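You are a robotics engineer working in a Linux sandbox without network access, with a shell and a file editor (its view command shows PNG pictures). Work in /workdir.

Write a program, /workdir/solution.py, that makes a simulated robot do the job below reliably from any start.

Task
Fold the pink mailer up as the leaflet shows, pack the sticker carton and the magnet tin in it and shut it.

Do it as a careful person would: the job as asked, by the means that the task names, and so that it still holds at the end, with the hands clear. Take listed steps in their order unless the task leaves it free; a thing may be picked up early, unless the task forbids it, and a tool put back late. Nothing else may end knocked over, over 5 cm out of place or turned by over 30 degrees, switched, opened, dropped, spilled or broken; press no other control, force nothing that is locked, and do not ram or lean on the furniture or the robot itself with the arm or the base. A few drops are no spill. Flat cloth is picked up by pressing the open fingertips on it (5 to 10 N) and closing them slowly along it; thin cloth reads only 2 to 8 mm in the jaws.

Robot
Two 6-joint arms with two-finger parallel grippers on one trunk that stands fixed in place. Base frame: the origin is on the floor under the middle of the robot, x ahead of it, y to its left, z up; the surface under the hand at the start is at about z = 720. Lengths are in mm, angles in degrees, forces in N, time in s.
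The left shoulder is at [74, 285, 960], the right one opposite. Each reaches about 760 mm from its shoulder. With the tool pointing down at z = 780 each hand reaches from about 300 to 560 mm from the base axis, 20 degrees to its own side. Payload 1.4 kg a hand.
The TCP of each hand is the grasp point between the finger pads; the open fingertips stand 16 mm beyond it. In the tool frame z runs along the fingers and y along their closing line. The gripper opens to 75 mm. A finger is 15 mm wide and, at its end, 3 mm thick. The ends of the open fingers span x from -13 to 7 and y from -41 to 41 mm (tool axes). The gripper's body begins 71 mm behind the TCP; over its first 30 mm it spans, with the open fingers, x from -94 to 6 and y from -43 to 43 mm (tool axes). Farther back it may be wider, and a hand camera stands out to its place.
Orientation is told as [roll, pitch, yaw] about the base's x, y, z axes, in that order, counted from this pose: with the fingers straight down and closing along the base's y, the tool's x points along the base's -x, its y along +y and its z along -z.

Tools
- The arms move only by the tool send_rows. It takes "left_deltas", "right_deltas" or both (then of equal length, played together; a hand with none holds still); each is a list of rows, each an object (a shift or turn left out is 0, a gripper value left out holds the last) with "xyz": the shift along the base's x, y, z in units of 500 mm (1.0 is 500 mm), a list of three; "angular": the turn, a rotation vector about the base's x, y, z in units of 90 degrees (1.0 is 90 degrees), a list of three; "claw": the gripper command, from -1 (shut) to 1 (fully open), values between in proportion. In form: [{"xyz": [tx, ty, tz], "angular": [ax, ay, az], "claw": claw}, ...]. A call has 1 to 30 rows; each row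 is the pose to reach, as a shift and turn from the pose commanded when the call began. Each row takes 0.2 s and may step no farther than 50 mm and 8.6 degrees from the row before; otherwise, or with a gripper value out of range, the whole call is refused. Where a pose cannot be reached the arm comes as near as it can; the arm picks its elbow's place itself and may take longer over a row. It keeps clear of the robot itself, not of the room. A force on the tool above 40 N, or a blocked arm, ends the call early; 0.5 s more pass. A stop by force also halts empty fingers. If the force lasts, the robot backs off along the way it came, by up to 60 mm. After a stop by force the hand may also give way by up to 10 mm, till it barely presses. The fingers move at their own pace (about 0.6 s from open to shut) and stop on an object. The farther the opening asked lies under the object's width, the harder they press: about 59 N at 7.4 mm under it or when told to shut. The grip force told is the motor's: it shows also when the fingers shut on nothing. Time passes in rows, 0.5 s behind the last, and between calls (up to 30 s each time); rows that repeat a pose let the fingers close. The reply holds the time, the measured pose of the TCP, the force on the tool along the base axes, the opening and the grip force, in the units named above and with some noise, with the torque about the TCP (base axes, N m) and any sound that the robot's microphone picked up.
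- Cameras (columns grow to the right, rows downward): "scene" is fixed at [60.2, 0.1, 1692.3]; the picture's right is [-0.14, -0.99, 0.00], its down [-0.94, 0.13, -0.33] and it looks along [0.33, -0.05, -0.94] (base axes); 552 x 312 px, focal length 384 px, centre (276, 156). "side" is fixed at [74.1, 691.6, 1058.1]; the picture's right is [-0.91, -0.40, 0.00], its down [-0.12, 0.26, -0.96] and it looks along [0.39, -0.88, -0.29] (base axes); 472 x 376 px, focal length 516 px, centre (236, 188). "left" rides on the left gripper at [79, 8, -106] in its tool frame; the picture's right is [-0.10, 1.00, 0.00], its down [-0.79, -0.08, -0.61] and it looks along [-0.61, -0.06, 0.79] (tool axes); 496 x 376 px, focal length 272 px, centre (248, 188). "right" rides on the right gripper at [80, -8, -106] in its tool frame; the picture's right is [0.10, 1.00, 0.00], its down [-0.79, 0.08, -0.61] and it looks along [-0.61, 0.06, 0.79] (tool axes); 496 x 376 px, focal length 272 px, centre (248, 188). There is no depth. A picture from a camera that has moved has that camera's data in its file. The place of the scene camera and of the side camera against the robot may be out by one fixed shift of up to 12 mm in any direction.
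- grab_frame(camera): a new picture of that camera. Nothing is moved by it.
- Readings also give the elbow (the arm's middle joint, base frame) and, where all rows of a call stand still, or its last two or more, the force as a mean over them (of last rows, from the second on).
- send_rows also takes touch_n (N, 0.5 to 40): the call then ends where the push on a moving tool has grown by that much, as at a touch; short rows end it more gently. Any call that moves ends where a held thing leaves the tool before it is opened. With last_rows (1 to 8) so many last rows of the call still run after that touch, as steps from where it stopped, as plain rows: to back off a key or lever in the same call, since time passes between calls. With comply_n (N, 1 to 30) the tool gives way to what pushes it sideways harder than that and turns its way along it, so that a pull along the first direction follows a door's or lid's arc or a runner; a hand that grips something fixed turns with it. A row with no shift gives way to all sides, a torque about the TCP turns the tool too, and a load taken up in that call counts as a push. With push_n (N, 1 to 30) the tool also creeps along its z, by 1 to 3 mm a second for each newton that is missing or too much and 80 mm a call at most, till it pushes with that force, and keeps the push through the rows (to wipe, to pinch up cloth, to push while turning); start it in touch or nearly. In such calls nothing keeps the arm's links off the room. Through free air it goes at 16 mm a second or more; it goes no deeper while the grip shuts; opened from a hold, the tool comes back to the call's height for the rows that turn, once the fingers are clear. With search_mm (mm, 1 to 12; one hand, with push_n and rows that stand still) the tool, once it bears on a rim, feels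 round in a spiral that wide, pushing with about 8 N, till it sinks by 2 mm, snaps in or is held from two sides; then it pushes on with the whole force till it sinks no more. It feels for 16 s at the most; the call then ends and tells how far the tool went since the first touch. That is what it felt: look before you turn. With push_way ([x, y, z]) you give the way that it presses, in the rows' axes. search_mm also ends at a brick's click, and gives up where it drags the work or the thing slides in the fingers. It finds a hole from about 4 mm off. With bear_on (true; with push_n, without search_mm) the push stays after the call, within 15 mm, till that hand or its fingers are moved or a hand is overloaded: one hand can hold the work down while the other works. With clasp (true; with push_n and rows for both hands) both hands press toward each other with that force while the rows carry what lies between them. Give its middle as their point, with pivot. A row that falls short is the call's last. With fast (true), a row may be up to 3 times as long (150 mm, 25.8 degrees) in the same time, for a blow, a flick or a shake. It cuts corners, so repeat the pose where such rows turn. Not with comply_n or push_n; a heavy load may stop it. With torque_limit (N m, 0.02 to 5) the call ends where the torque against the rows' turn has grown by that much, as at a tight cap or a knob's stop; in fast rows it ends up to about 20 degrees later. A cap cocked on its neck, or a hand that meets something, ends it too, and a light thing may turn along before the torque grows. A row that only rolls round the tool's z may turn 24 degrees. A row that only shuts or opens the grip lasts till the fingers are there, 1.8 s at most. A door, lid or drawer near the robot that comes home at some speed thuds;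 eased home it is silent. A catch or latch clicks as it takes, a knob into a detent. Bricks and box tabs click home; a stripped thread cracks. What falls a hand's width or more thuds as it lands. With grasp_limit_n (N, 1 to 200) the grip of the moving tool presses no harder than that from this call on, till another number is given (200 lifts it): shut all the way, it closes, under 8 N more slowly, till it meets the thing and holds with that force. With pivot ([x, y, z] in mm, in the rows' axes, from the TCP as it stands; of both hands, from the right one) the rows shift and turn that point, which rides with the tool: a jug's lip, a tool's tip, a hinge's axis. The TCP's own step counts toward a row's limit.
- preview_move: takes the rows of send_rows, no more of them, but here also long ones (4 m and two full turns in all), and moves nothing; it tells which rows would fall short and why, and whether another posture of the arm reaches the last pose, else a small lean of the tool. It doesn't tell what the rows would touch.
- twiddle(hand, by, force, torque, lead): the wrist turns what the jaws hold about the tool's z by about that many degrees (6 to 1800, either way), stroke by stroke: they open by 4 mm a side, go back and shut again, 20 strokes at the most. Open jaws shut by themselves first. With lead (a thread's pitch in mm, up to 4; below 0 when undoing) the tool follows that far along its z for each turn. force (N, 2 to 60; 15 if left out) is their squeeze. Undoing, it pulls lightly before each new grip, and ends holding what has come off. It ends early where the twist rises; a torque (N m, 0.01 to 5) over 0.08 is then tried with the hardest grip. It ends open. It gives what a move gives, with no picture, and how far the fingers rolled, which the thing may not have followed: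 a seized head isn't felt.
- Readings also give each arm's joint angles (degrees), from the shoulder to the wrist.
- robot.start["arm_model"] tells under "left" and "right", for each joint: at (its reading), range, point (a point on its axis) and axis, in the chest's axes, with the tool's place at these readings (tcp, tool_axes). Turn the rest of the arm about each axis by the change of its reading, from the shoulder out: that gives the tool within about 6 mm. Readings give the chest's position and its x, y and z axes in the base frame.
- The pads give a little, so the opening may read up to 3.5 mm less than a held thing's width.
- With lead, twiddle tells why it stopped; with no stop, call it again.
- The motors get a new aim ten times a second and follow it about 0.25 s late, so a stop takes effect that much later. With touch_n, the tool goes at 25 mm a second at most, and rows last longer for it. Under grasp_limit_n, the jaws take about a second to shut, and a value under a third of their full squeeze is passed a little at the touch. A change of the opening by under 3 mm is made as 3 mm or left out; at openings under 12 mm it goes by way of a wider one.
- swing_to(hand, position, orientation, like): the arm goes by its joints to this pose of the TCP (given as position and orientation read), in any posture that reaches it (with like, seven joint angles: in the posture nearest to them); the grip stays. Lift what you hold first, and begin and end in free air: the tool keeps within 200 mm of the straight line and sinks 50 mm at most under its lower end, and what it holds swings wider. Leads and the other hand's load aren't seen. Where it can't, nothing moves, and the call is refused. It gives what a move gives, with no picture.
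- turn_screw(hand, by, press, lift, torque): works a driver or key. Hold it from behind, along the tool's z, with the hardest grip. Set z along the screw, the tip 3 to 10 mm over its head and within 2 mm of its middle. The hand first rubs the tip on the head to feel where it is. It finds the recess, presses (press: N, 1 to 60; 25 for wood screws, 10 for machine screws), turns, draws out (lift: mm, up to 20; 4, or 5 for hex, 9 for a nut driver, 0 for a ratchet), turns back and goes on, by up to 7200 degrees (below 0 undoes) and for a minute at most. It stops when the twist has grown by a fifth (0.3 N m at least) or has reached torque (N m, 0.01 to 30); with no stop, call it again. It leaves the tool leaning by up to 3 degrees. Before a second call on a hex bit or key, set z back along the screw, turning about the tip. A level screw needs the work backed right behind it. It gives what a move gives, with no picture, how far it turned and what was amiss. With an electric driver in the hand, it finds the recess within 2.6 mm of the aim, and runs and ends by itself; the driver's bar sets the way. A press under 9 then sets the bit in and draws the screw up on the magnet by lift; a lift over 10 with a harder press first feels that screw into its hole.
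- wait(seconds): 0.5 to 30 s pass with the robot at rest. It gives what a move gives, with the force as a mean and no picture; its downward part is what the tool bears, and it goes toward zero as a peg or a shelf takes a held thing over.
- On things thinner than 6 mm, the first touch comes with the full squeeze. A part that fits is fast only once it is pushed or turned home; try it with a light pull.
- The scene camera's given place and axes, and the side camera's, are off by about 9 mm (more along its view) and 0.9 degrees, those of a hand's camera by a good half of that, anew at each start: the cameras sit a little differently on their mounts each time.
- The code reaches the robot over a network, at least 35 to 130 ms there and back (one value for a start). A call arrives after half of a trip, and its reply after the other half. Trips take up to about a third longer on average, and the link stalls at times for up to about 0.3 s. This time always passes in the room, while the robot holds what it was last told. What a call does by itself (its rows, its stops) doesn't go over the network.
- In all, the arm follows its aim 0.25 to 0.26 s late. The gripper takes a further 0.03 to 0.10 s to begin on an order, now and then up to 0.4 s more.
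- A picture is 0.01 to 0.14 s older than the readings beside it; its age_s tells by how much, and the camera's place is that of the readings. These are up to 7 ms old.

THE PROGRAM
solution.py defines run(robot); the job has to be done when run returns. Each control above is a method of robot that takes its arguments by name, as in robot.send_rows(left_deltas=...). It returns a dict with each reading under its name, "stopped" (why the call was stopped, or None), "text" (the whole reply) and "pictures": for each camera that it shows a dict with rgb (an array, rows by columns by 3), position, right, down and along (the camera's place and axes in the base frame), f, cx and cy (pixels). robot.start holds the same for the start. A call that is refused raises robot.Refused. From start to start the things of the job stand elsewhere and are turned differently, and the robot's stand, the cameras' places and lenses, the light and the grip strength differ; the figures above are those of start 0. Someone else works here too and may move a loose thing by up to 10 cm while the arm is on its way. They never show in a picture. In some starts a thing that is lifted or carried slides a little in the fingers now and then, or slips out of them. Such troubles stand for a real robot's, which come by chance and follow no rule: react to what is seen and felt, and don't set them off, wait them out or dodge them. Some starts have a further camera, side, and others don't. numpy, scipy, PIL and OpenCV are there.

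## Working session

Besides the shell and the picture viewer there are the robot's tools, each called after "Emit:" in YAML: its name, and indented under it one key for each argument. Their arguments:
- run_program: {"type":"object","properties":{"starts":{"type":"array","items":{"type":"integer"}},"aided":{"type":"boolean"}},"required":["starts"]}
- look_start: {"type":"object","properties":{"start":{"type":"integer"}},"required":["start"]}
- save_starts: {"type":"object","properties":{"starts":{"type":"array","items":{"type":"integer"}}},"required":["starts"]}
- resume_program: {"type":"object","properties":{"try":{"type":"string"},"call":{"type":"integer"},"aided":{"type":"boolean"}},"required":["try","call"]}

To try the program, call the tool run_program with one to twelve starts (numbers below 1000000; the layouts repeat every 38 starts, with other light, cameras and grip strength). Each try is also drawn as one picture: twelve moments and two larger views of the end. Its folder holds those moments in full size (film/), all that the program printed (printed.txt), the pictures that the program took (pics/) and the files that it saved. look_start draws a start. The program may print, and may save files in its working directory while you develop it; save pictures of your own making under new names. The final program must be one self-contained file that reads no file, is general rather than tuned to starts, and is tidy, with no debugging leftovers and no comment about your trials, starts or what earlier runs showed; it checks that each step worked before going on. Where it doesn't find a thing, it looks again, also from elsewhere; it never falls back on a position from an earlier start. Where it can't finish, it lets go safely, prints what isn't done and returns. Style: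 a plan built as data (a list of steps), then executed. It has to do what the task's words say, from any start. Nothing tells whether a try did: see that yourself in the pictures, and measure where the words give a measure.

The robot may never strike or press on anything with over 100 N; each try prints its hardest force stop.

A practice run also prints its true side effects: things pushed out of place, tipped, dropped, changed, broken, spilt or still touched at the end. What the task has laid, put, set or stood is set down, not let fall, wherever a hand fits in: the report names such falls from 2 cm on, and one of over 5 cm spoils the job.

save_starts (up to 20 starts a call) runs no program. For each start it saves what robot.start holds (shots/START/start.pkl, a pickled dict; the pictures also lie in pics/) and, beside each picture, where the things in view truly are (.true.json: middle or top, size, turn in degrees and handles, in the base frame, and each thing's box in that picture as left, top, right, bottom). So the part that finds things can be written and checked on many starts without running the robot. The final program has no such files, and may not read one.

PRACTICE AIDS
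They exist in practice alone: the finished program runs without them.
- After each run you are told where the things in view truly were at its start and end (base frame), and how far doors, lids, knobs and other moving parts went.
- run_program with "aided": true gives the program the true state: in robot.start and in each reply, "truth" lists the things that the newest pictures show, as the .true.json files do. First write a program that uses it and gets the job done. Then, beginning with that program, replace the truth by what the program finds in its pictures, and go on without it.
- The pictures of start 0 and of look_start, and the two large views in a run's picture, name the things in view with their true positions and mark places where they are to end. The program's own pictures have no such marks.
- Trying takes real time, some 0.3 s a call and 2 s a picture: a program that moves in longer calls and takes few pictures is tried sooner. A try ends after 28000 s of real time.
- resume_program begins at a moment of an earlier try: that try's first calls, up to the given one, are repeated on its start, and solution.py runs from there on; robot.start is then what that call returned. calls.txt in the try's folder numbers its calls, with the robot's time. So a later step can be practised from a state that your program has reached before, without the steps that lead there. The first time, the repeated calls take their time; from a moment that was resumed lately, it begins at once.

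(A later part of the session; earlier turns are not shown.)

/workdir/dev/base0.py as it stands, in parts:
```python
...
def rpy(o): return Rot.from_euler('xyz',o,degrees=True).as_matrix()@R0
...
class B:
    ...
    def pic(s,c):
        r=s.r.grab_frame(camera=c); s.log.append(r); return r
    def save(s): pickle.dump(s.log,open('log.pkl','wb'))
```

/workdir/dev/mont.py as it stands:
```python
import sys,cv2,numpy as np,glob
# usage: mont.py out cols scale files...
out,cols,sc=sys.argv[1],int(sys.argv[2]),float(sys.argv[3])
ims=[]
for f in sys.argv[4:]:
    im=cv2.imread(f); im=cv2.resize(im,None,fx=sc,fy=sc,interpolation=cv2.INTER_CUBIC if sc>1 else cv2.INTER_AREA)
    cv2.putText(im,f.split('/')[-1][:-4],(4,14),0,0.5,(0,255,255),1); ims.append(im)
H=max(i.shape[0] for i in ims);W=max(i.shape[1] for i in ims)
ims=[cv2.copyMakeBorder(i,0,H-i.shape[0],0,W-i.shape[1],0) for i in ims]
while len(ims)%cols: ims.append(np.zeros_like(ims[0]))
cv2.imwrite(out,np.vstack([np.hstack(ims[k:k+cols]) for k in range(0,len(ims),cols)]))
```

View /workdir/v/m.png

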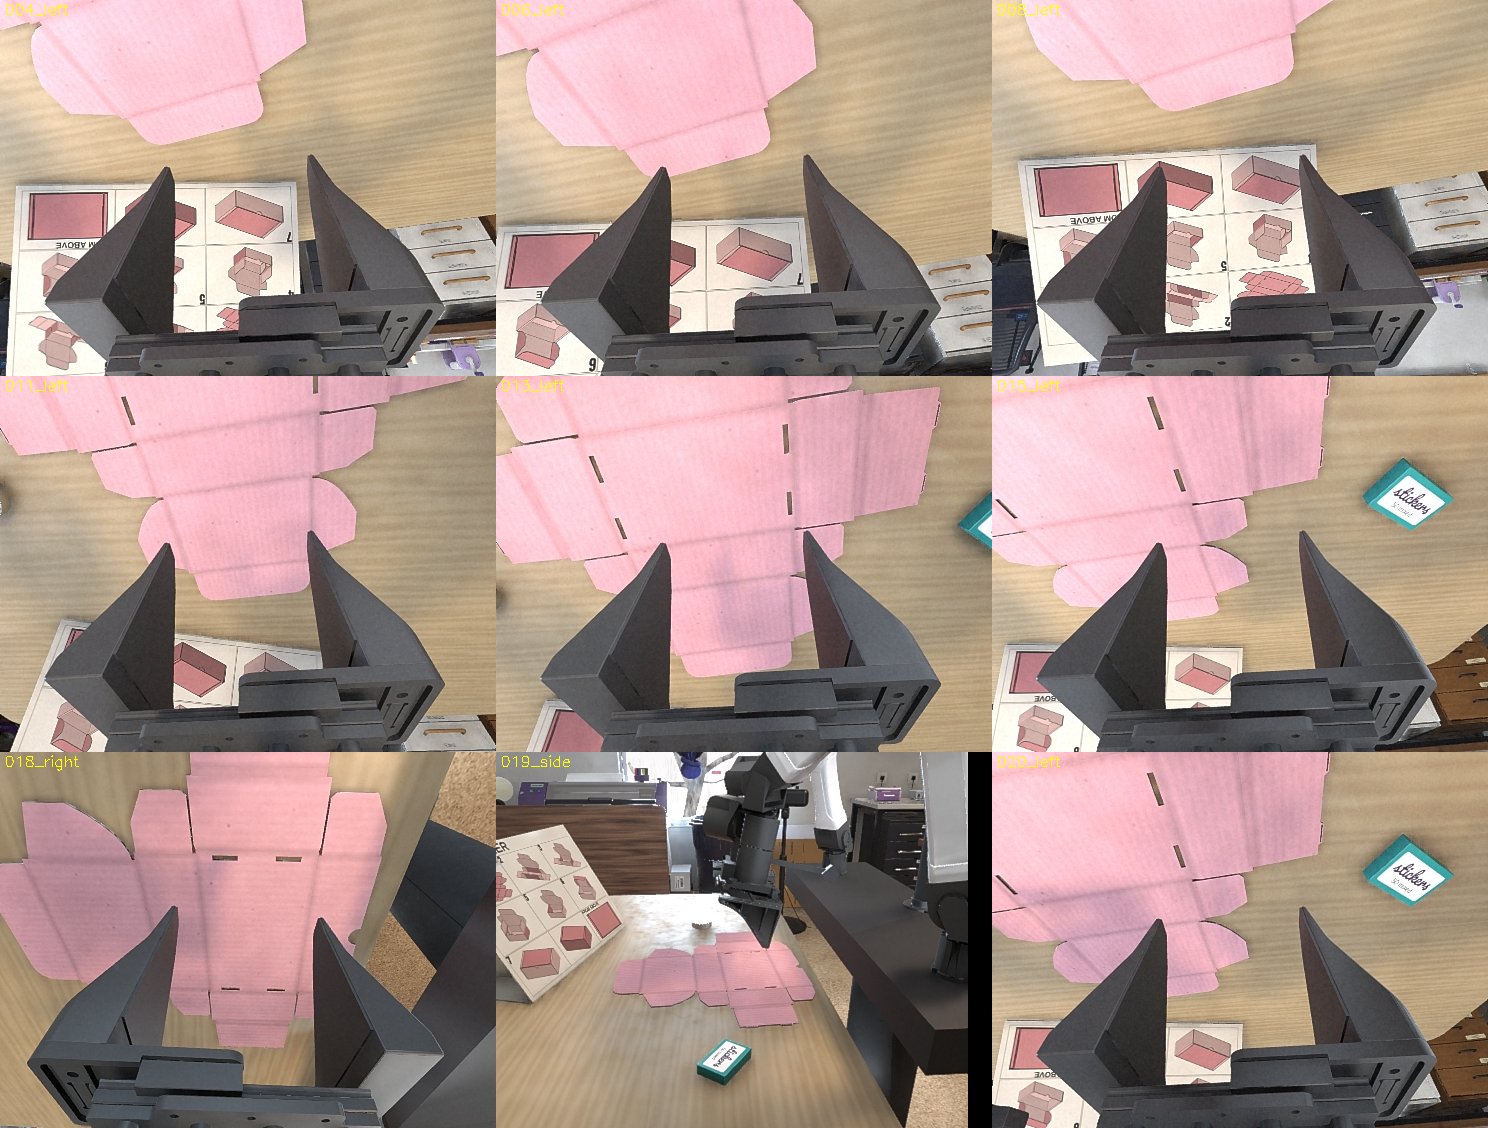

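```bash
cd /workdir; cat > dev/kin0.py <<'E'
LIM=np.array([[-148,173],[-88,118],[2,175],[-88,88],[2,178],[-118,118.]])
def ik(h,p,R):
    s=1 if h=='left' else -1
    w=np.asarray(p,float)-166.3*R[:,2]-44.0*R[:,0]-np.array([60,300*s,960.])
    hd=np.arctan2(w[1],w[0]); rad=np.array([np.cos(hd),np.sin(hd),0]); tan=np.array([-np.sin(hd),np.cos(hd),0]); up=np.array([0,0,1.])
    z=R[:,2]; side=np.arcsin(np.clip(z@tan,-1,1)); pitch=np.arctan2(z@rad,z[2])%(2*np.pi)
    along=np.sin(pitch)*rad+np.cos(pitch)*up; inward=np.cos(pitch)*rad-np.sin(pitch)*up
    roll=np.arctan2(np.cross(inward,R[:,0])@z,inward@R[:,0])
    v=w-74.0*along-20*rad; r,zz=v@rad,v[2]; d=np.hypot(r,zz)
    a,b=264.0,252.24
    if d>a+b: return None
    q1=np.arctan2(r,zz)-np.arccos((a*a+d*d-b*b)/(2*a*d))
    q3=np.pi-np.arccos((a*a+b*b-d*d)/(2*a*b))+np.arctan2(60,245)
    return np.degrees([-s*hd,q1,q3,pitch-q1-q3,np.pi/2+s*side,-s*roll])
def margin(h,p,R):
    q=ik(h,p,R)
    if q is None: return -99
    return min((q-LIM[:,0]).min(),(LIM[:,1]-q).min(),q[2]-25)
E
cat dev/base0.py dev/kin0.py > /tmp/t.py; cat >> /tmp/t.py <<'E'
L=pickle.load(open('runs/003_start24/log.pkl','rb'))
for r in L:
    if 'left_position' in r:
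        for h in('left','right'):
            print(h,np.round(ik(h,r[h+'_position'],rpy(r[h+'_orientation'])),1),r[h+'_joint angles'])
print(L[2]['taken'].keys() if hasattr(L[2]['taken'],'keys') else L[2]['taken'], L[2]['pictures'].keys())
E
python3 /tmp/t.py
```

```text
left [31.6 16.6 82.5 79.5 89.5 31.5] [31.6, 16.7, 0.0, 82.5, 79.6, 89.6, 31.5]
right [-33.7   5.1  96.   78.4  90.5 -33.6] [-33.7, 5.1, 0.0, 96.0, 78.4, 90.6, -33.5]
left [ 10.    4.2 107.3  69.   89.8  10. ] [10.0, 4.2, 0.0, 107.2, 69.0, 89.8, 10.0]
right [ 10.3   3.8 107.5  69.   90.   10. ] [10.3, 3.8, 0.0, 107.5, 69.0, 90.0, 10.0]
left [30.4 41.1 66.4 53.4 96.6 19.4] [30.3, 41.1, 0.0, 66.4, 53.4, 96.6, 19.3]
right [ 10.3   3.7 107.5  69.   90.1  10. ] [10.3, 3.7, 0.0, 107.5, 69.0, 90.0, 10.0]
left [30.4 67.  19.9 78.8 95.  20. ] [30.4, 67.3, 0.0, 19.4, 79.1, 94.9, 20.0]
right [ 10.1   3.8 107.5  69.1  90.    9.9] [10.2, 3.8, 0.0, 107.5, 69.1, 90.0, 10.0]
left [ 36.5  37.9  74.8  38.2 104.   22.5] [36.5, 37.9, 0.0, 74.8, 38.2, 103.9, 22.4]
right [ 10.2   3.8 107.5  69.1  90.   10. ] [10.3, 3.8, 0.0, 107.5, 69.1, 90.0, 10.0]
left [36.2 55.7 40.5 82.1 86.2 33.8] [36.2, 55.7, 0.0, 40.4, 82.2, 86.2, 33.8]
right [ 10.3   3.8 107.4  69.1  90.   10. ] [10.3, 3.8, 0.0, 107.5, 69.1, 90.0, 10.0]
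left [42.4 38.7 80.6 64.6 85.8 40.3] [42.4, 38.7, 0.0, 80.6, 64.6, 85.8, 40.3]
right [ 10.3   3.8 107.4  69.1  90.   10. ] [10.3, 3.8, 0.0, 107.5, 69.0, 90.0, 10.0]
left [ 36.8  11.3 118.5  38.5  97.9  33.9] [36.8, 11.3, 0.0, 118.4, 38.5, 97.8, 33.8]
right [ 10.3   3.8 107.4  69.1  90.   10. ] [10.3, 3.8, 0.0, 107.5, 69.0, 90.0, 10.0]
left [ 36.5  11.2 118.6  38.5  97.8  33.8] [36.5, 11.2, 0.0, 118.7, 38.4, 97.8, 33.8]
right [ 42.   24.6 102.1  53.4  89.9 -47.6] [42.0, 24.6, 0.0, 102.1, 53.4, 89.9, -47.5]
 dict_keys(['scene'])
```

```bash
cd /workdir; cat > dev/e2.py <<'E'
def run(robot):
    b=B(robot)
    def go(**k):
        for h in k:
            if h in('left','right'): print('margin',h,round(margin(h,k[h][0],rpy(k[h][1])),1))
        b.go(**k)
    go(right=([300,-300,950],[0,0,0]),left=([400,200,950],[0,-30,0]))
    go(left=([600,40,1030],[0,-65,-5]));b.pic('left')
    go(left=([650,40,1040],[0,-70,-5]));b.pic('left')
    go(left=([660,0,960],[0,-65,-5]));b.pic('left')
    go(left=([400,200,950],[0,-30,0]))
    go(left=([380,160,950],[-50,0,0]),right=([360,-60,800],[0,0,0]));b.pic('left');b.pic('side')
    go(left=([380,100,920],[0,-70,-90]));b.pic('left')
    go(right=([360,-60,800],[0,0,0],-1));b.pic('left');b.pic('right')
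    go(right=([360,-60,800],[0,0,90],-1));b.pic('left');b.pic('side')
    go(right=([360,-60,800],[0,0,90],1));b.pic('left');b.pic('side')
    b.save()
E
cat dev/base0.py dev/kin0.py dev/e2.py > solution.py
```

```text
(no output)
```

Emit:
run_program:
  starts: [24]

```text
start 24: the program ran to its end; ended at 21 s after 22 calls; force stops 0; side effects: none; picture: runs/004_start24/film.png
truly, at the start (base frame, mm): pink mailer middle [320.0, -9.0, 721.0], turned -87.0 degrees; sticker carton middle [391.0, 304.0, 728.0], turned 54.0 degrees; pink mailer inside top [324.0, -9.0, 723.0], turned -87.0 degrees; magnet tin middle [417.0, -287.0, 728.0], turned 41.0 degrees; pink mailer left outer wall middle [314.0, 114.0, 721.0], turned to -0.0 degrees (shut 90.0, open 0.0); pink mailer left wall top middle [312.0, 147.0, 721.0], turned to 0.0 degrees (shut 90.0, open 0.0); pink mailer left inner wall middle [310.0, 179.0, 721.0], turned to 0.0 degrees (shut 90.0, open 0.0); pink mailer left back ear middle [399.0, 110.0, 721.0], turned to 0.0 degrees (shut 90.0, open 0.0); pink mailer left front ear middle [230.0, 101.0, 721.0], turned to -0.0 degrees (shut 90.0, open 0.0); pink mailer back wall middle [406.0, -5.0, 721.0], turned to -0.0 degrees (shut 90.0, open 0.0); pink mailer front wall middle [235.0, -14.0, 721.0], turned to 0.0 degrees (shut 90.0, open 0.0); pink mailer left lid wing middle [486.0, 103.0, 721.0], turned to 0.0 degrees (shut 90.0, open 0.0); pink mailer lid middle [490.0, 0.0, 721.0], turned to -0.0 degrees (shut 90.0, open 0.0); pink mailer right outer wall middle [327.0, -132.0, 721.0], turned to -0.0 degrees (shut 90.0, open 0.0); pink mailer right back ear middle [411.0, -119.0, 721.0], turned to 0.0 degrees (shut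 90.0, open 0.0); pink mailer right front ear middle [242.0, -128.0, 721.0], turned to -0.0 degrees (shut 90.0, open 0.0)
truly, at the end (base frame, mm): pink mailer middle [320.0, -9.0, 721.0], turned -87.0 degrees; sticker carton middle [391.0, 304.0, 728.0], turned 54.0 degrees; pink mailer inside top [324.0, -9.0, 723.0], turned -87.0 degrees; magnet tin middle [417.0, -287.0, 728.0], turned 41.0 degrees; pink mailer back wall middle [406.0, -5.0, 721.0], turned to -0.0 degrees (shut 90.0, open 0.0); pink mailer right back ear middle [411.0, -119.0, 721.0], turned to 0.0 degrees (shut 90.0, open 0.0); pink mailer right outer wall middle [327.0, -132.0, 721.0], turned to -0.0 degrees (shut 90.0, open 0.0); pink mailer right wall top middle [328.0, -165.0, 721.0], turned to 0.0 degrees (shut 90.0, open 0.0); pink mailer front wall middle [235.0, -14.0, 721.0], turned to 0.0 degrees (shut 90.0, open 0.0); pink mailer right front ear middle [242.0, -128.0, 721.0], turned to -0.0 degrees (shut 90.0, open 0.0); pink mailer right inner wall middle [330.0, -197.0, 721.0], turned to 0.0 degrees (shut 90.0, open 0.0); pink mailer right lid wing middle [497.0, -104.0, 721.0], turned to 0.0 degrees (shut 90.0, open 0.0); pink mailer lid middle [490.0, 0.0, 721.0], turned to -0.0 degrees (shut 90.0, open 0.0); pink mailer left back ear middle [399.0, 110.0, 721.0], turned to 0.0 degrees (shut 90.0, open 0.0); pink mailer left outer wall middle [314.0, 114.0, 721.0], turned to -0.0 degrees (shut 90.0, open 0.0); pink mailer left wall top middle [312.0, 147.0, 721.0], turned to 0.0 degrees (shut 90.0, open 0.0)
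truly, parts that move: pink mailer left outer wall turns from 90 (shut) to 0 (open) degrees: -0 at the start, -0 to -0 on the way, -0 at the end; pink mailer left wall top turns from 90 (shut) to 0 (open) degrees: 0 at the start, 0 to 0 on the way, 0 at the end; pink mailer left inner wall turns from 90 (shut) to 0 (open) degrees: 0 at the start, 0 to 0 on the way, 0 at the end; pink mailer left back ear turns from 90 (shut) to 0 (open) degrees: 0 at the start, 0 to 0 on the way, 0 at the end; pink mailer left front ear turns from 90 (shut) to 0 (open) degrees: -0 at the start, -0 to -0 on the way, -0 at the end; pink mailer back wall turns from 90 (shut) to 0 (open) degrees: -0 at the start, -0 to -0 on the way, -0 at the end; pink mailer front wall turns from 90 (shut) to 0 (open) degrees: 0 at the start, 0 to 0 on the way, 0 at the end; pink mailer left lid wing turns from 90 (shut) to 0 (open) degrees: 0 at the start, 0 to 0 on the way, 0 at the end
margin right 19.4
margin left 50.2
left cmd [400. 200. 950.] [  0. -30.   0.] got [399.4, 198.9, 948.9] [0.1, -29.4, -0.3] F [0.0, -1.4, -0.2] w 75.0 t 1.6 None []
right cmd [ 300. -300.  950.] [0. 0. 0.] got [300.0, -298.8, 953.0] [-0.1, -0.3, 0.2] F [-1.4, -0.1, -1.5] w 75.0 t 1.6 None []
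margin left 48.8
left cmd [ 600.   40. 1030.] [  0. -65.  -5.] got [598.8, 41.0, 1031.7] [-0.5, -64.8, -4.6] F [-4.9, 4.2, -1.2] w 75.0 t 3.6 None []
margin left 36.8
left cmd [ 650.   40. 1040.] [  0. -70.  -5.] got [648.8, 40.3, 1043.6] [-0.3, -70.3, -4.5] F [4.0, -2.4, 0.5] w 75.0 t 4.9 None []
margin left 27.9
left cmd [660.   0. 960.] [  0. -65.  -5.] got [659.7, 0.3, 962.3] [-0.2, -65.5, -4.9] F [-7.2, 4.9, -1.0] w 75.0 t 6.3 None []
margin left 50.2
left cmd [400. 200. 950.] [  0. -30.   0.] got [401.1, 199.0, 948.9] [0.4, -29.9, -0.2] F [4.3, -0.8, -0.2] w 75.0 t 9.1 None []
margin left 31.1
margin right 39.3
left cmd [380. 160. 950.] [-50.   0.   0.] got [379.7, 160.0, 950.4] [-49.7, -0.3, 0.2] F [0.2, -1.1, -0.3] w 75.0 t 11.3 None []
right cmd [360. -60. 800.] [0. 0. 0.] got [358.3, -59.5, 802.0] [0.2, 0.2, 0.2] F [-3.2, -3.6, 1.1] w 75.0 t 11.3 None []
margin left 20.4
left cmd [380. 100. 920.] [ -0. -70. -90.] got [381.1, 101.4, 919.6] [0.1, -69.8, -89.8] F [1.3, 1.0, 0.2] w 75.0 t 14.6 None []
margin right 39.3
right cmd [360. -60. 800.] [0. 0. 0.] got [360.2, -59.3, 801.8] [0.2, 0.1, -0.1] F [0.1, -0.7, -0.3] w 0.0 t 16.0 None []
margin right 40.3
right cmd [360. -60. 800.] [ 0.  0. 90.] got [359.9, -61.3, 797.9] [0.2, 0.3, 89.9] F [3.7, 2.8, -1.1] w 0.0 t 19.3 None []
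margin right 40.3
right cmd [360. -60. 800.] [ 0.  0. 90.] got [358.9, -61.0, 798.0] [0.3, 0.4, 89.9] F [0.2, -0.3, -0.2] w 75.0 t 20.8 None []
```

```bash
cd /workdir; P=runs/004_start24/pics; ls $P/*.png | xargs -n1 basename | tr '\n' ' '; python3 - <<'E'
import cv2,glob,numpy as np
fs=sorted(glob.glob('/workdir/runs/004_start24/pics/*_left.png'))[1:4]
ims=[cv2.resize(cv2.rotate(cv2.imread(f),cv2.ROTATE_180)[130:],None,fx=2.6,fy=2.6,interpolation=cv2.INTER_CUBIC) for f in fs[1:]]
cv2.imwrite('/workdir/v/m.png',np.vstack(ims))
E
python3 dev/mont.py v/m2.png 3 1 $(ls $P/*.png | tail -9)
```

```text
000_left.png 000_right.png 000_scene.png 000_side.png 003_left.png 005_left.png 008_left.png 012_left.png 013_side.png 015_left.png 017_left.png 018_right.png 021_left.png 022_side.png 024_left.png 025_side.png 
```

View /workdir/v/m.png

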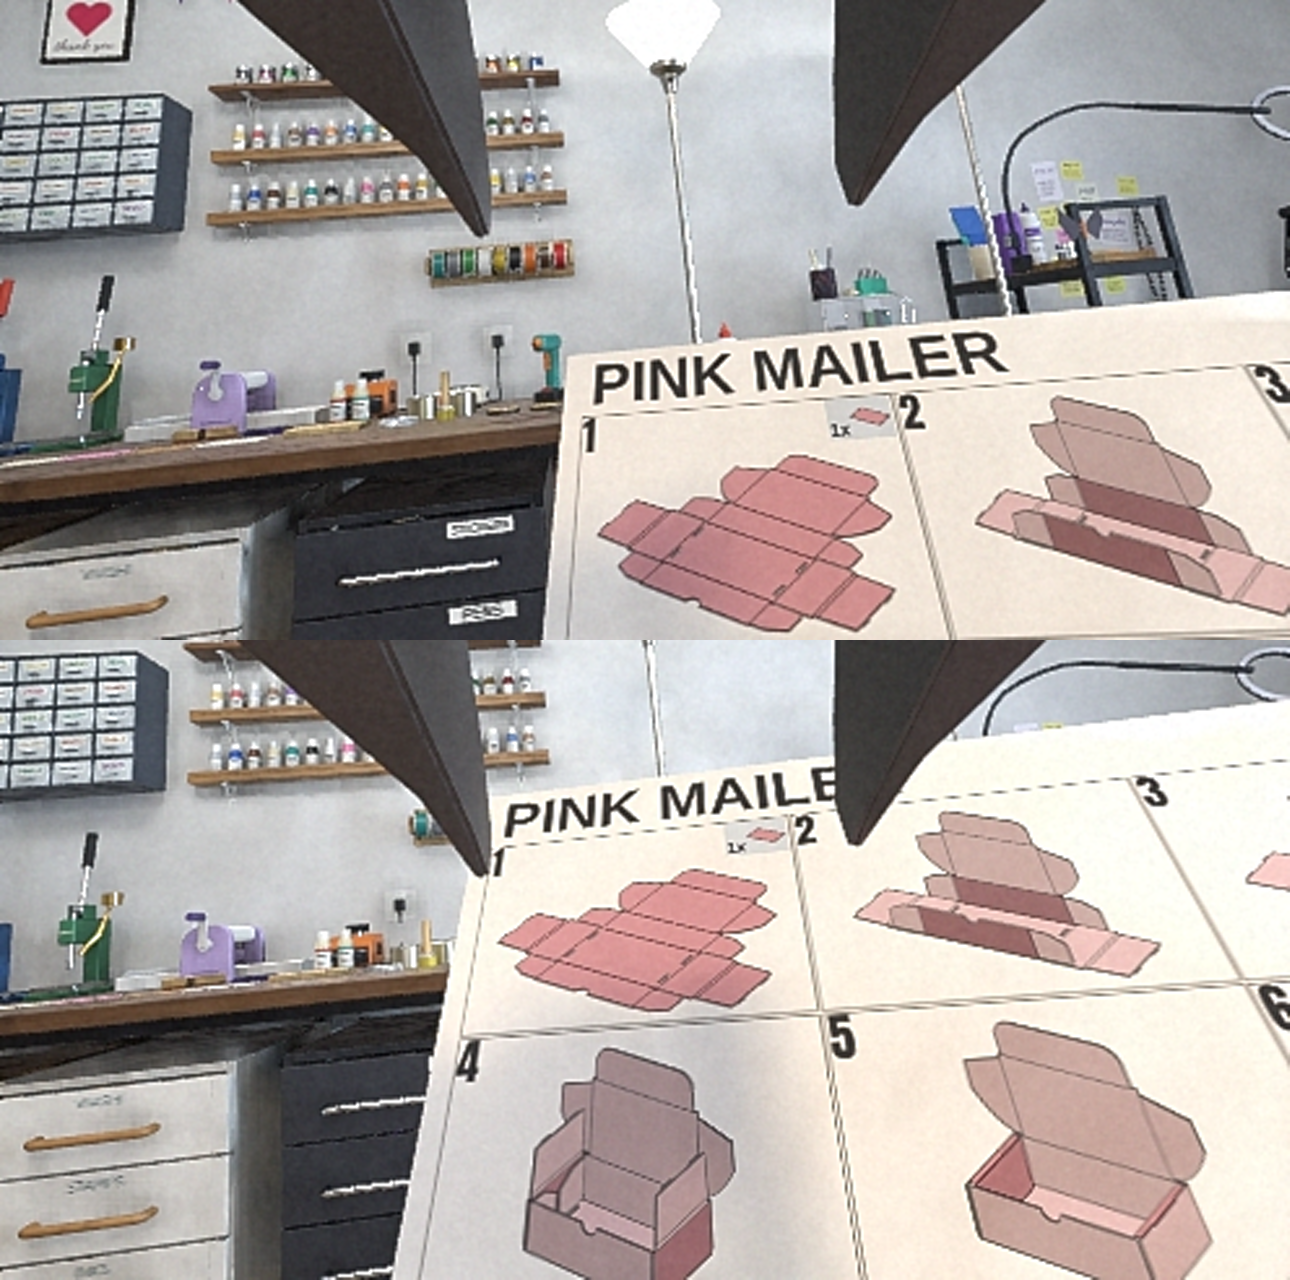

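View /workdir/v/m2.png

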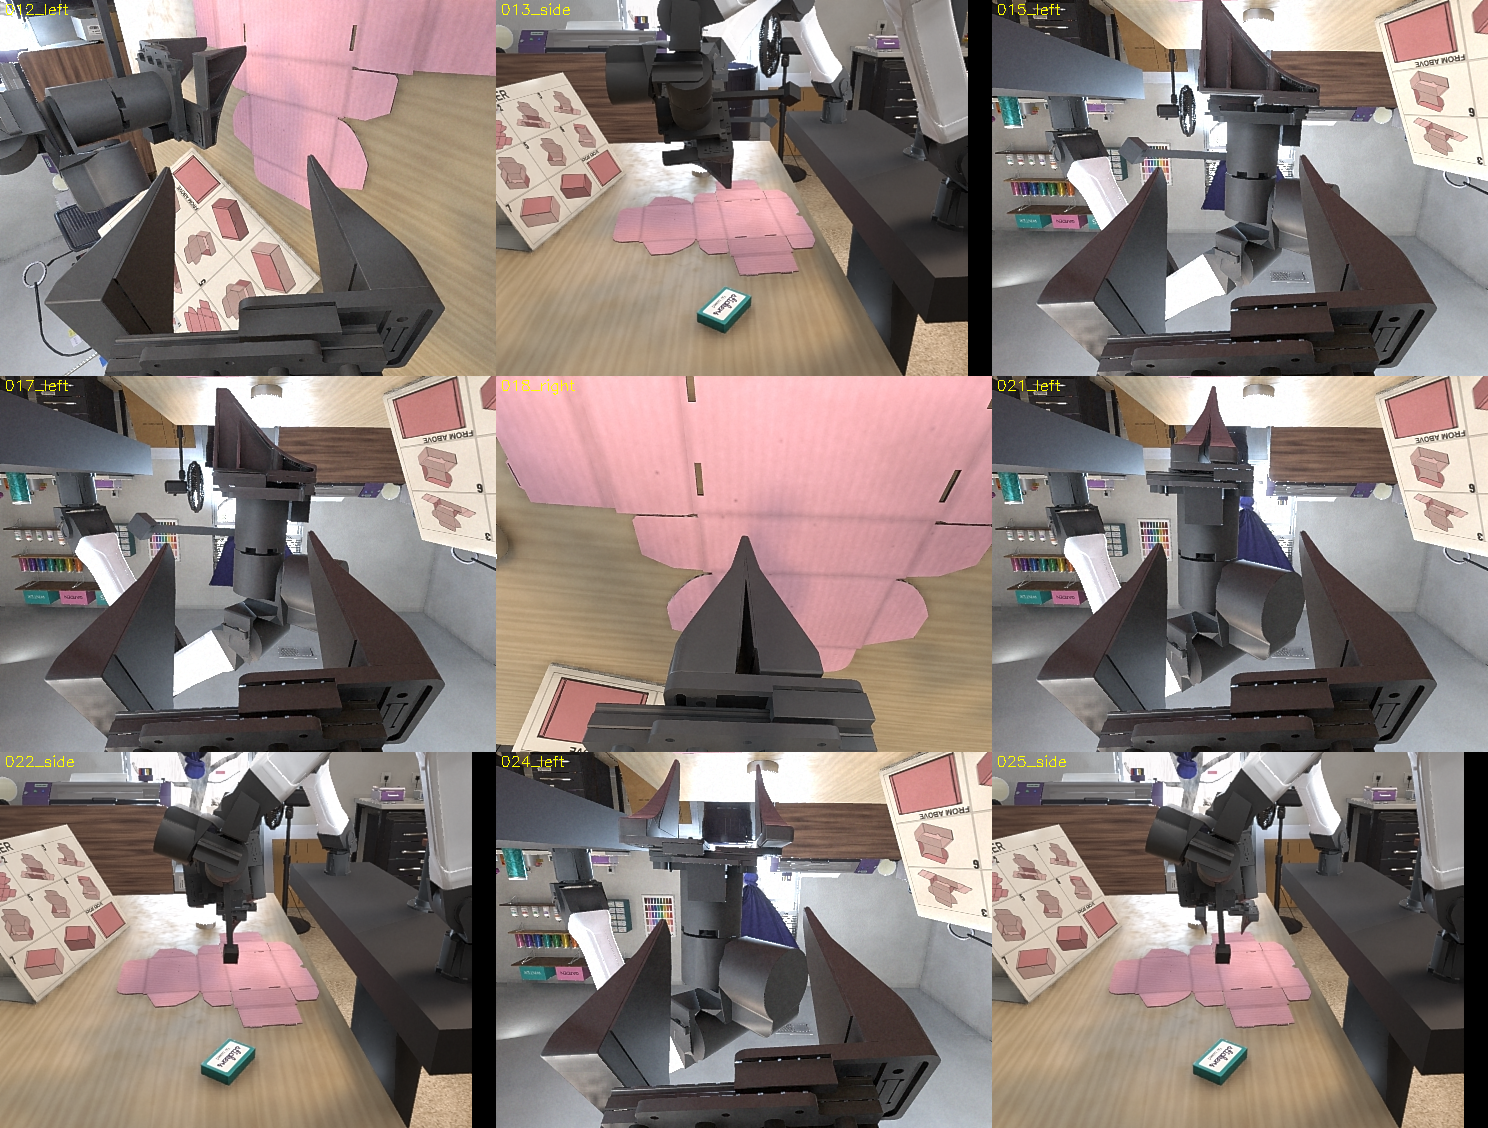

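```bash
cd /workdir; cat dev/base0.py > /tmp/t.py; cat >> /tmp/t.py <<'E'
import json
def load(run,n):
    c=json.load(open(f'runs/{run}/pics/{n}.json')); c={k:np.array(v) if isinstance(v,list) else v for k,v in c.items()}
    c['bgr']=cv2.imread(f'runs/{run}/pics/{n}.png'); return c
def proj(c,P):
    d=P-c['position']; z=d@c['along']
    return np.stack([c['cx']+c['f']*(d@c['right'])/z,c['cy']+c['f']*(d@c['down'])/z],-1)
def plane(c,o,u,v,ur,vr,s):
    U,V=np.meshgrid(np.arange(ur[0],ur[1],1/s),np.arange(vr[0],vr[1],1/s))
    px=proj(c,o+U[...,None]*u+V[...,None]*v).astype(np.float32)
    im=cv2.remap(c['bgr'],px[...,0]-.5,px[...,1]-.5,cv2.INTER_CUBIC)
    im=(255*(im/255.)**0.6).astype(np.uint8)
    for a in range(int(np.ceil(ur[0]/10))*10,ur[1],10):
        cv2.line(im,(int((a-ur[0])*s),0),(int((a-ur[0])*s),im.shape[0]),(0,255,255) if a%50==0 else (0,170,0),1)
    for a in range(int(np.ceil(vr[0]/10))*10,vr[1],10):
        cv2.line(im,(0,int((a-vr[0])*s)),(im.shape[1],int((a-vr[0])*s)),(0,255,255) if a%50==0 else (0,170,0),1)
    return im
c=load('004_start24','017_left'); p=np.array([360.2,-59.3,801.8]);R=rpy([0,0,0])
a=plane(c,p+R[:,1]*5,R[:,0],R[:,2],(-120,120),(-200,40),3.5)
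c=load('004_start24','021_left'); p=np.array([359.9,-61.3,797.9]);R=rpy([0,0,90])
b=plane(c,p,R[:,1],R[:,2],(-80,80),(-200,40),3.5)
cv2.imwrite('v/m.png',np.hstack([a,b]))
E
python3 /tmp/t.py
```

```text
(no output)
```

View /workdir/v/m.png

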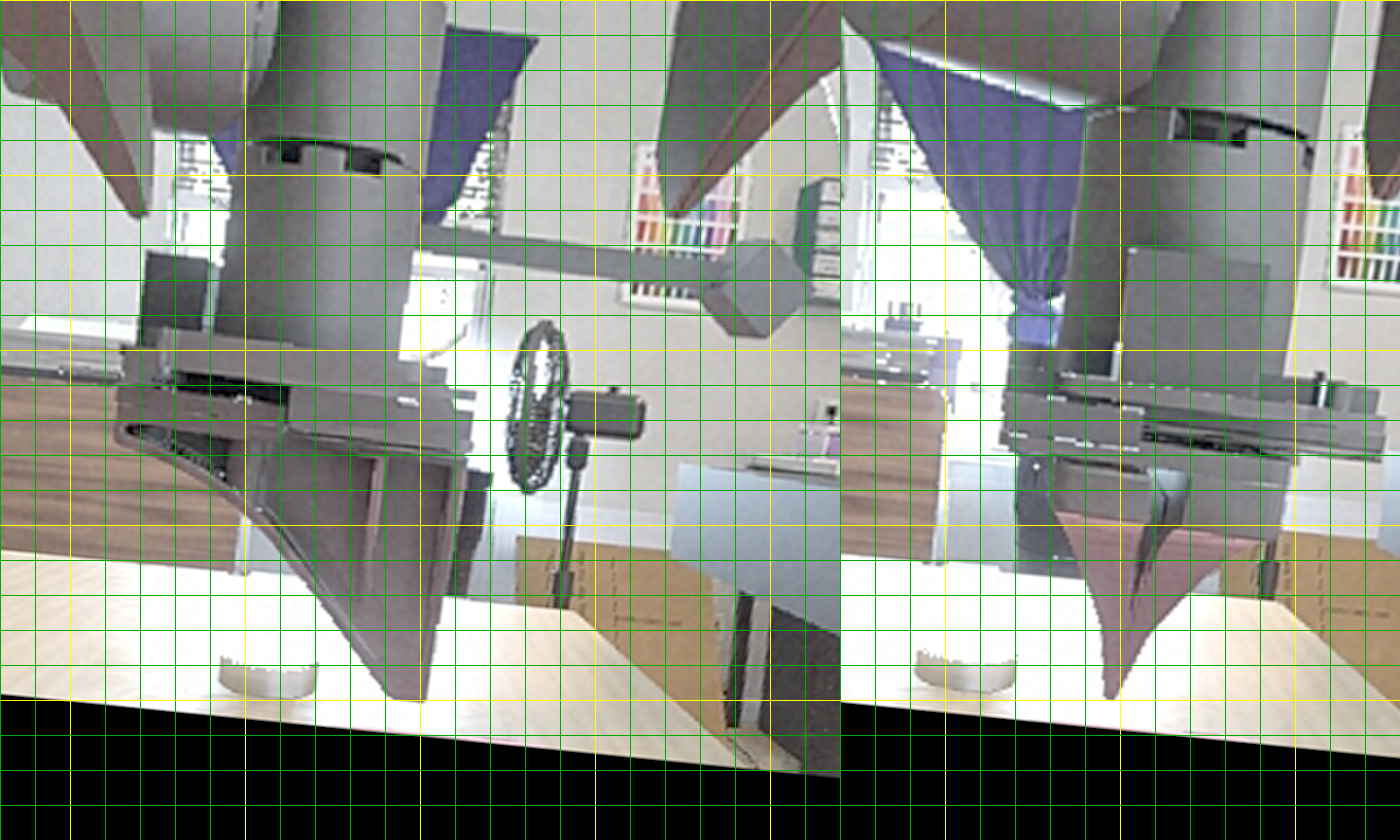

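```bash
cd /workdir; cat dev/base0.py > dev/util.py; cat >> dev/util.py <<'E'
import json
def load(run,n):
    c=json.load(open(f'/workdir/runs/{run}/pics/{n}.json')); c={k:np.array(v) if isinstance(v,list) else v for k,v in c.items()}
    c['bgr']=cv2.imread(f'/workdir/runs/{run}/pics/{n}.png'); c['rgb']=c['bgr'][:,:,::-1].copy(); return c
def proj(c,P):
    d=P-c['position']; z=d@c['along']
    return np.stack([c['cx']+c['f']*(d@c['right'])/z,c['cy']+c['f']*(d@c['down'])/z],-1)
def plane(c,o,u,v,ur,vr,s,grid=10):
    U,V=np.meshgrid(np.arange(ur[0],ur[1],1/s),np.arange(vr[0],vr[1],1/s))
    px=proj(c,o+U[...,None]*u+V[...,None]*v).astype(np.float32)
    im=cv2.remap(c['bgr'],px[...,0]-.5,px[...,1]-.5,cv2.INTER_CUBIC)
    if grid:
      ov=im.copy()
      for a in range(int(np.ceil(ur[0]/grid))*grid,ur[1],grid):
        cv2.line(ov,(int((a-ur[0])*s),0),(int((a-ur[0])*s),im.shape[0]),(255,0,0) if a%50==0 else (0,170,0),1)
      for a in range(int(np.ceil(vr[0]/grid))*grid,vr[1],grid):
        cv2.line(ov,(0,int((a-vr[0])*s)),(im.shape[1],int((a-vr[0])*s)),(255,0,0) if a%50==0 else (0,170,0),1)
      im=cv2.addWeighted(im,.7,ov,.3,0)
    return im
E
cat > /tmp/t.py <<'E'
import sys; sys.path.insert(0,'/workdir/dev')
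from util import *
from scipy.optimize import minimize
from scipy.ndimage import map_coordinates, gaussian_filter
a=np.radians(-87); o=np.array([320,-9,722.]); u=np.array([np.cos(a),np.sin(a),0]); v=np.array([-np.sin(a),np.cos(a),0])
segs=[((-85,y),(85,y)) for y in(-56.5,56.5,115.7)]+[((-70,225.3),(70,225.3))]
for s in(-1,1):
    segs+=[((s*93.1,-50),(s*93.1,50)),((s*155.7,-50),(s*155.7,50)),((s*89.9,62),(s*89.9,110)),((s*89.9,-62),(s*89.9,-110)),((s*82,122),(s*82,218))]
P=np.concatenate([np.linspace(p,q,int(np.hypot(*np.subtract(p,q))/2)) for p,q in segs]); W=o+P[:,:1]*u+P[:,1:]*v
def adj(c,x):
    c=dict(c); R=Rot.from_rotvec(x[:3],degrees=True).as_matrix()
    for k in('right','down','along'): c[k]=R@c[k]
    c['position']=o+R@(c['position']-o)+x[3:]*2; return c
out={}
for n in ['018_right','013_left','011_left','015_left']:
    c=load('003_start24',n); f=c['bgr'].astype(float); g=f[...,1]
    pink=(f[...,2]>g*1.12)&(f[...,0]>g*1.0)&(g>90)
    m=cv2.erode(pink.astype(np.uint8),np.ones((3,3))).astype(float)
    def sm(s): return gaussian_filter(g*m,s)/(gaussian_filter(m,s)+1e-3)
    best=None
    for tr in range(25):
        x=np.r_[np.random.randn(3)*1.5,np.random.randn(3)*4]
        for s in(4,1.5):
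            D=(sm(s)-sm(s*3))*m
            def cost(x):
                px=proj(adj(c,x),W); return map_coordinates(D,[px[:,1]-.5,px[:,0]-.5],order=1).sum()
            r=minimize(cost,x,method='Powell',options=dict(xtol=.02,ftol=1e-3)); x=r.x
        if best is None or r.fun<best[0]: best=(r.fun,x)
    print(n,best); out[n]=adj(c,best[1])
pickle.dump(out,open('/tmp/cams.pkl','wb'))
ims=[plane(out[n],o,u,-v,(-230,230),(-290,130),1.7,50) for n in out]
cv2.imwrite('v/m.png',np.vstack([np.hstack(ims[:2]),np.hstack(ims[2:])]))
E
time python3 /tmp/t.py
```

```text
018_right (np.float64(-2761.0379794460423), array([-2.1325378 , -1.68696666, -1.59121777,  4.55563121, -5.60118517,
        0.51100004]))
013_left (np.float64(-3360.25556211661), array([ 5.43875292,  0.92261295,  2.48687902,  1.81615429, 12.99433208,
        2.37932416]))
011_left (np.float64(-2599.3802816316415), array([ 4.01885393,  0.60332752,  2.43912892, -1.85161827, 11.21350538,
        0.12329903]))
015_left (np.float64(-2649.5621723637155), array([ 3.31465172,  2.64181478,  2.10644303, -2.85010051, 13.76268048,
       -0.5741475 ]))
real	0m10.295s
user	0m10.134s
sys	0m0.199s
```

View /workdir/v/m.png

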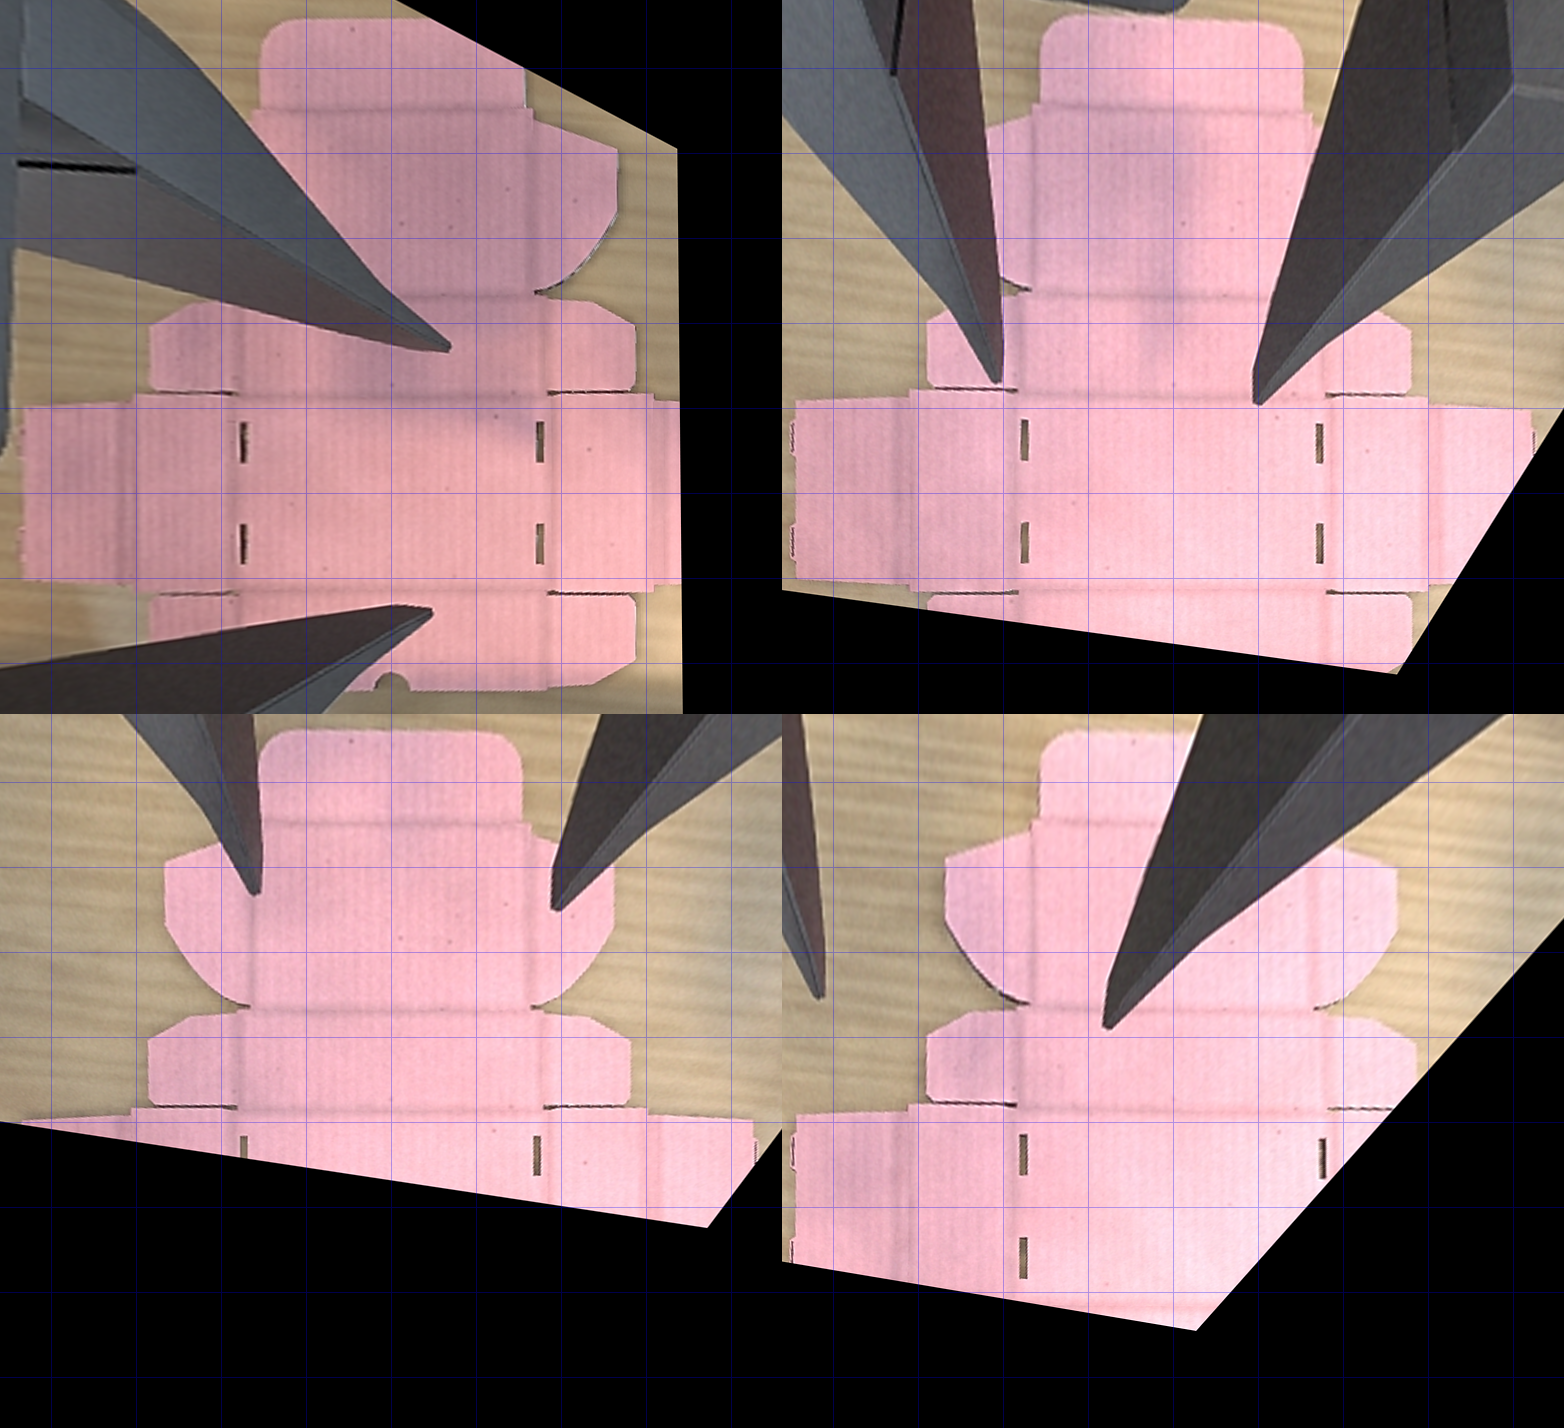

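```bash
cd /workdir; cat > /tmp/t.py <<'E'
import sys; sys.path.insert(0,'/workdir/dev')
from util import *
a=np.radians(-87); o=np.array([320,-9,722.]); u=np.array([np.cos(a),np.sin(a),0]); v=np.array([-np.sin(a),np.cos(a),0])
out=pickle.load(open('/tmp/cams.pkl','rb'))
A=plane(out['018_right'],o,u,-v,(60,170),(-240,130),4,10)
Bm=plane(out['013_left'],o,-u,-v,(70,230),(-70,70),4,10)
C=plane(out['011_left'],o,-u,-v,(0,160),(-290,-60),4,10)
cv2.imwrite('v/m.png',np.hstack([A,np.vstack([C,Bm])]))
E
python3 /tmp/t.py
```

```text
(no output)
```

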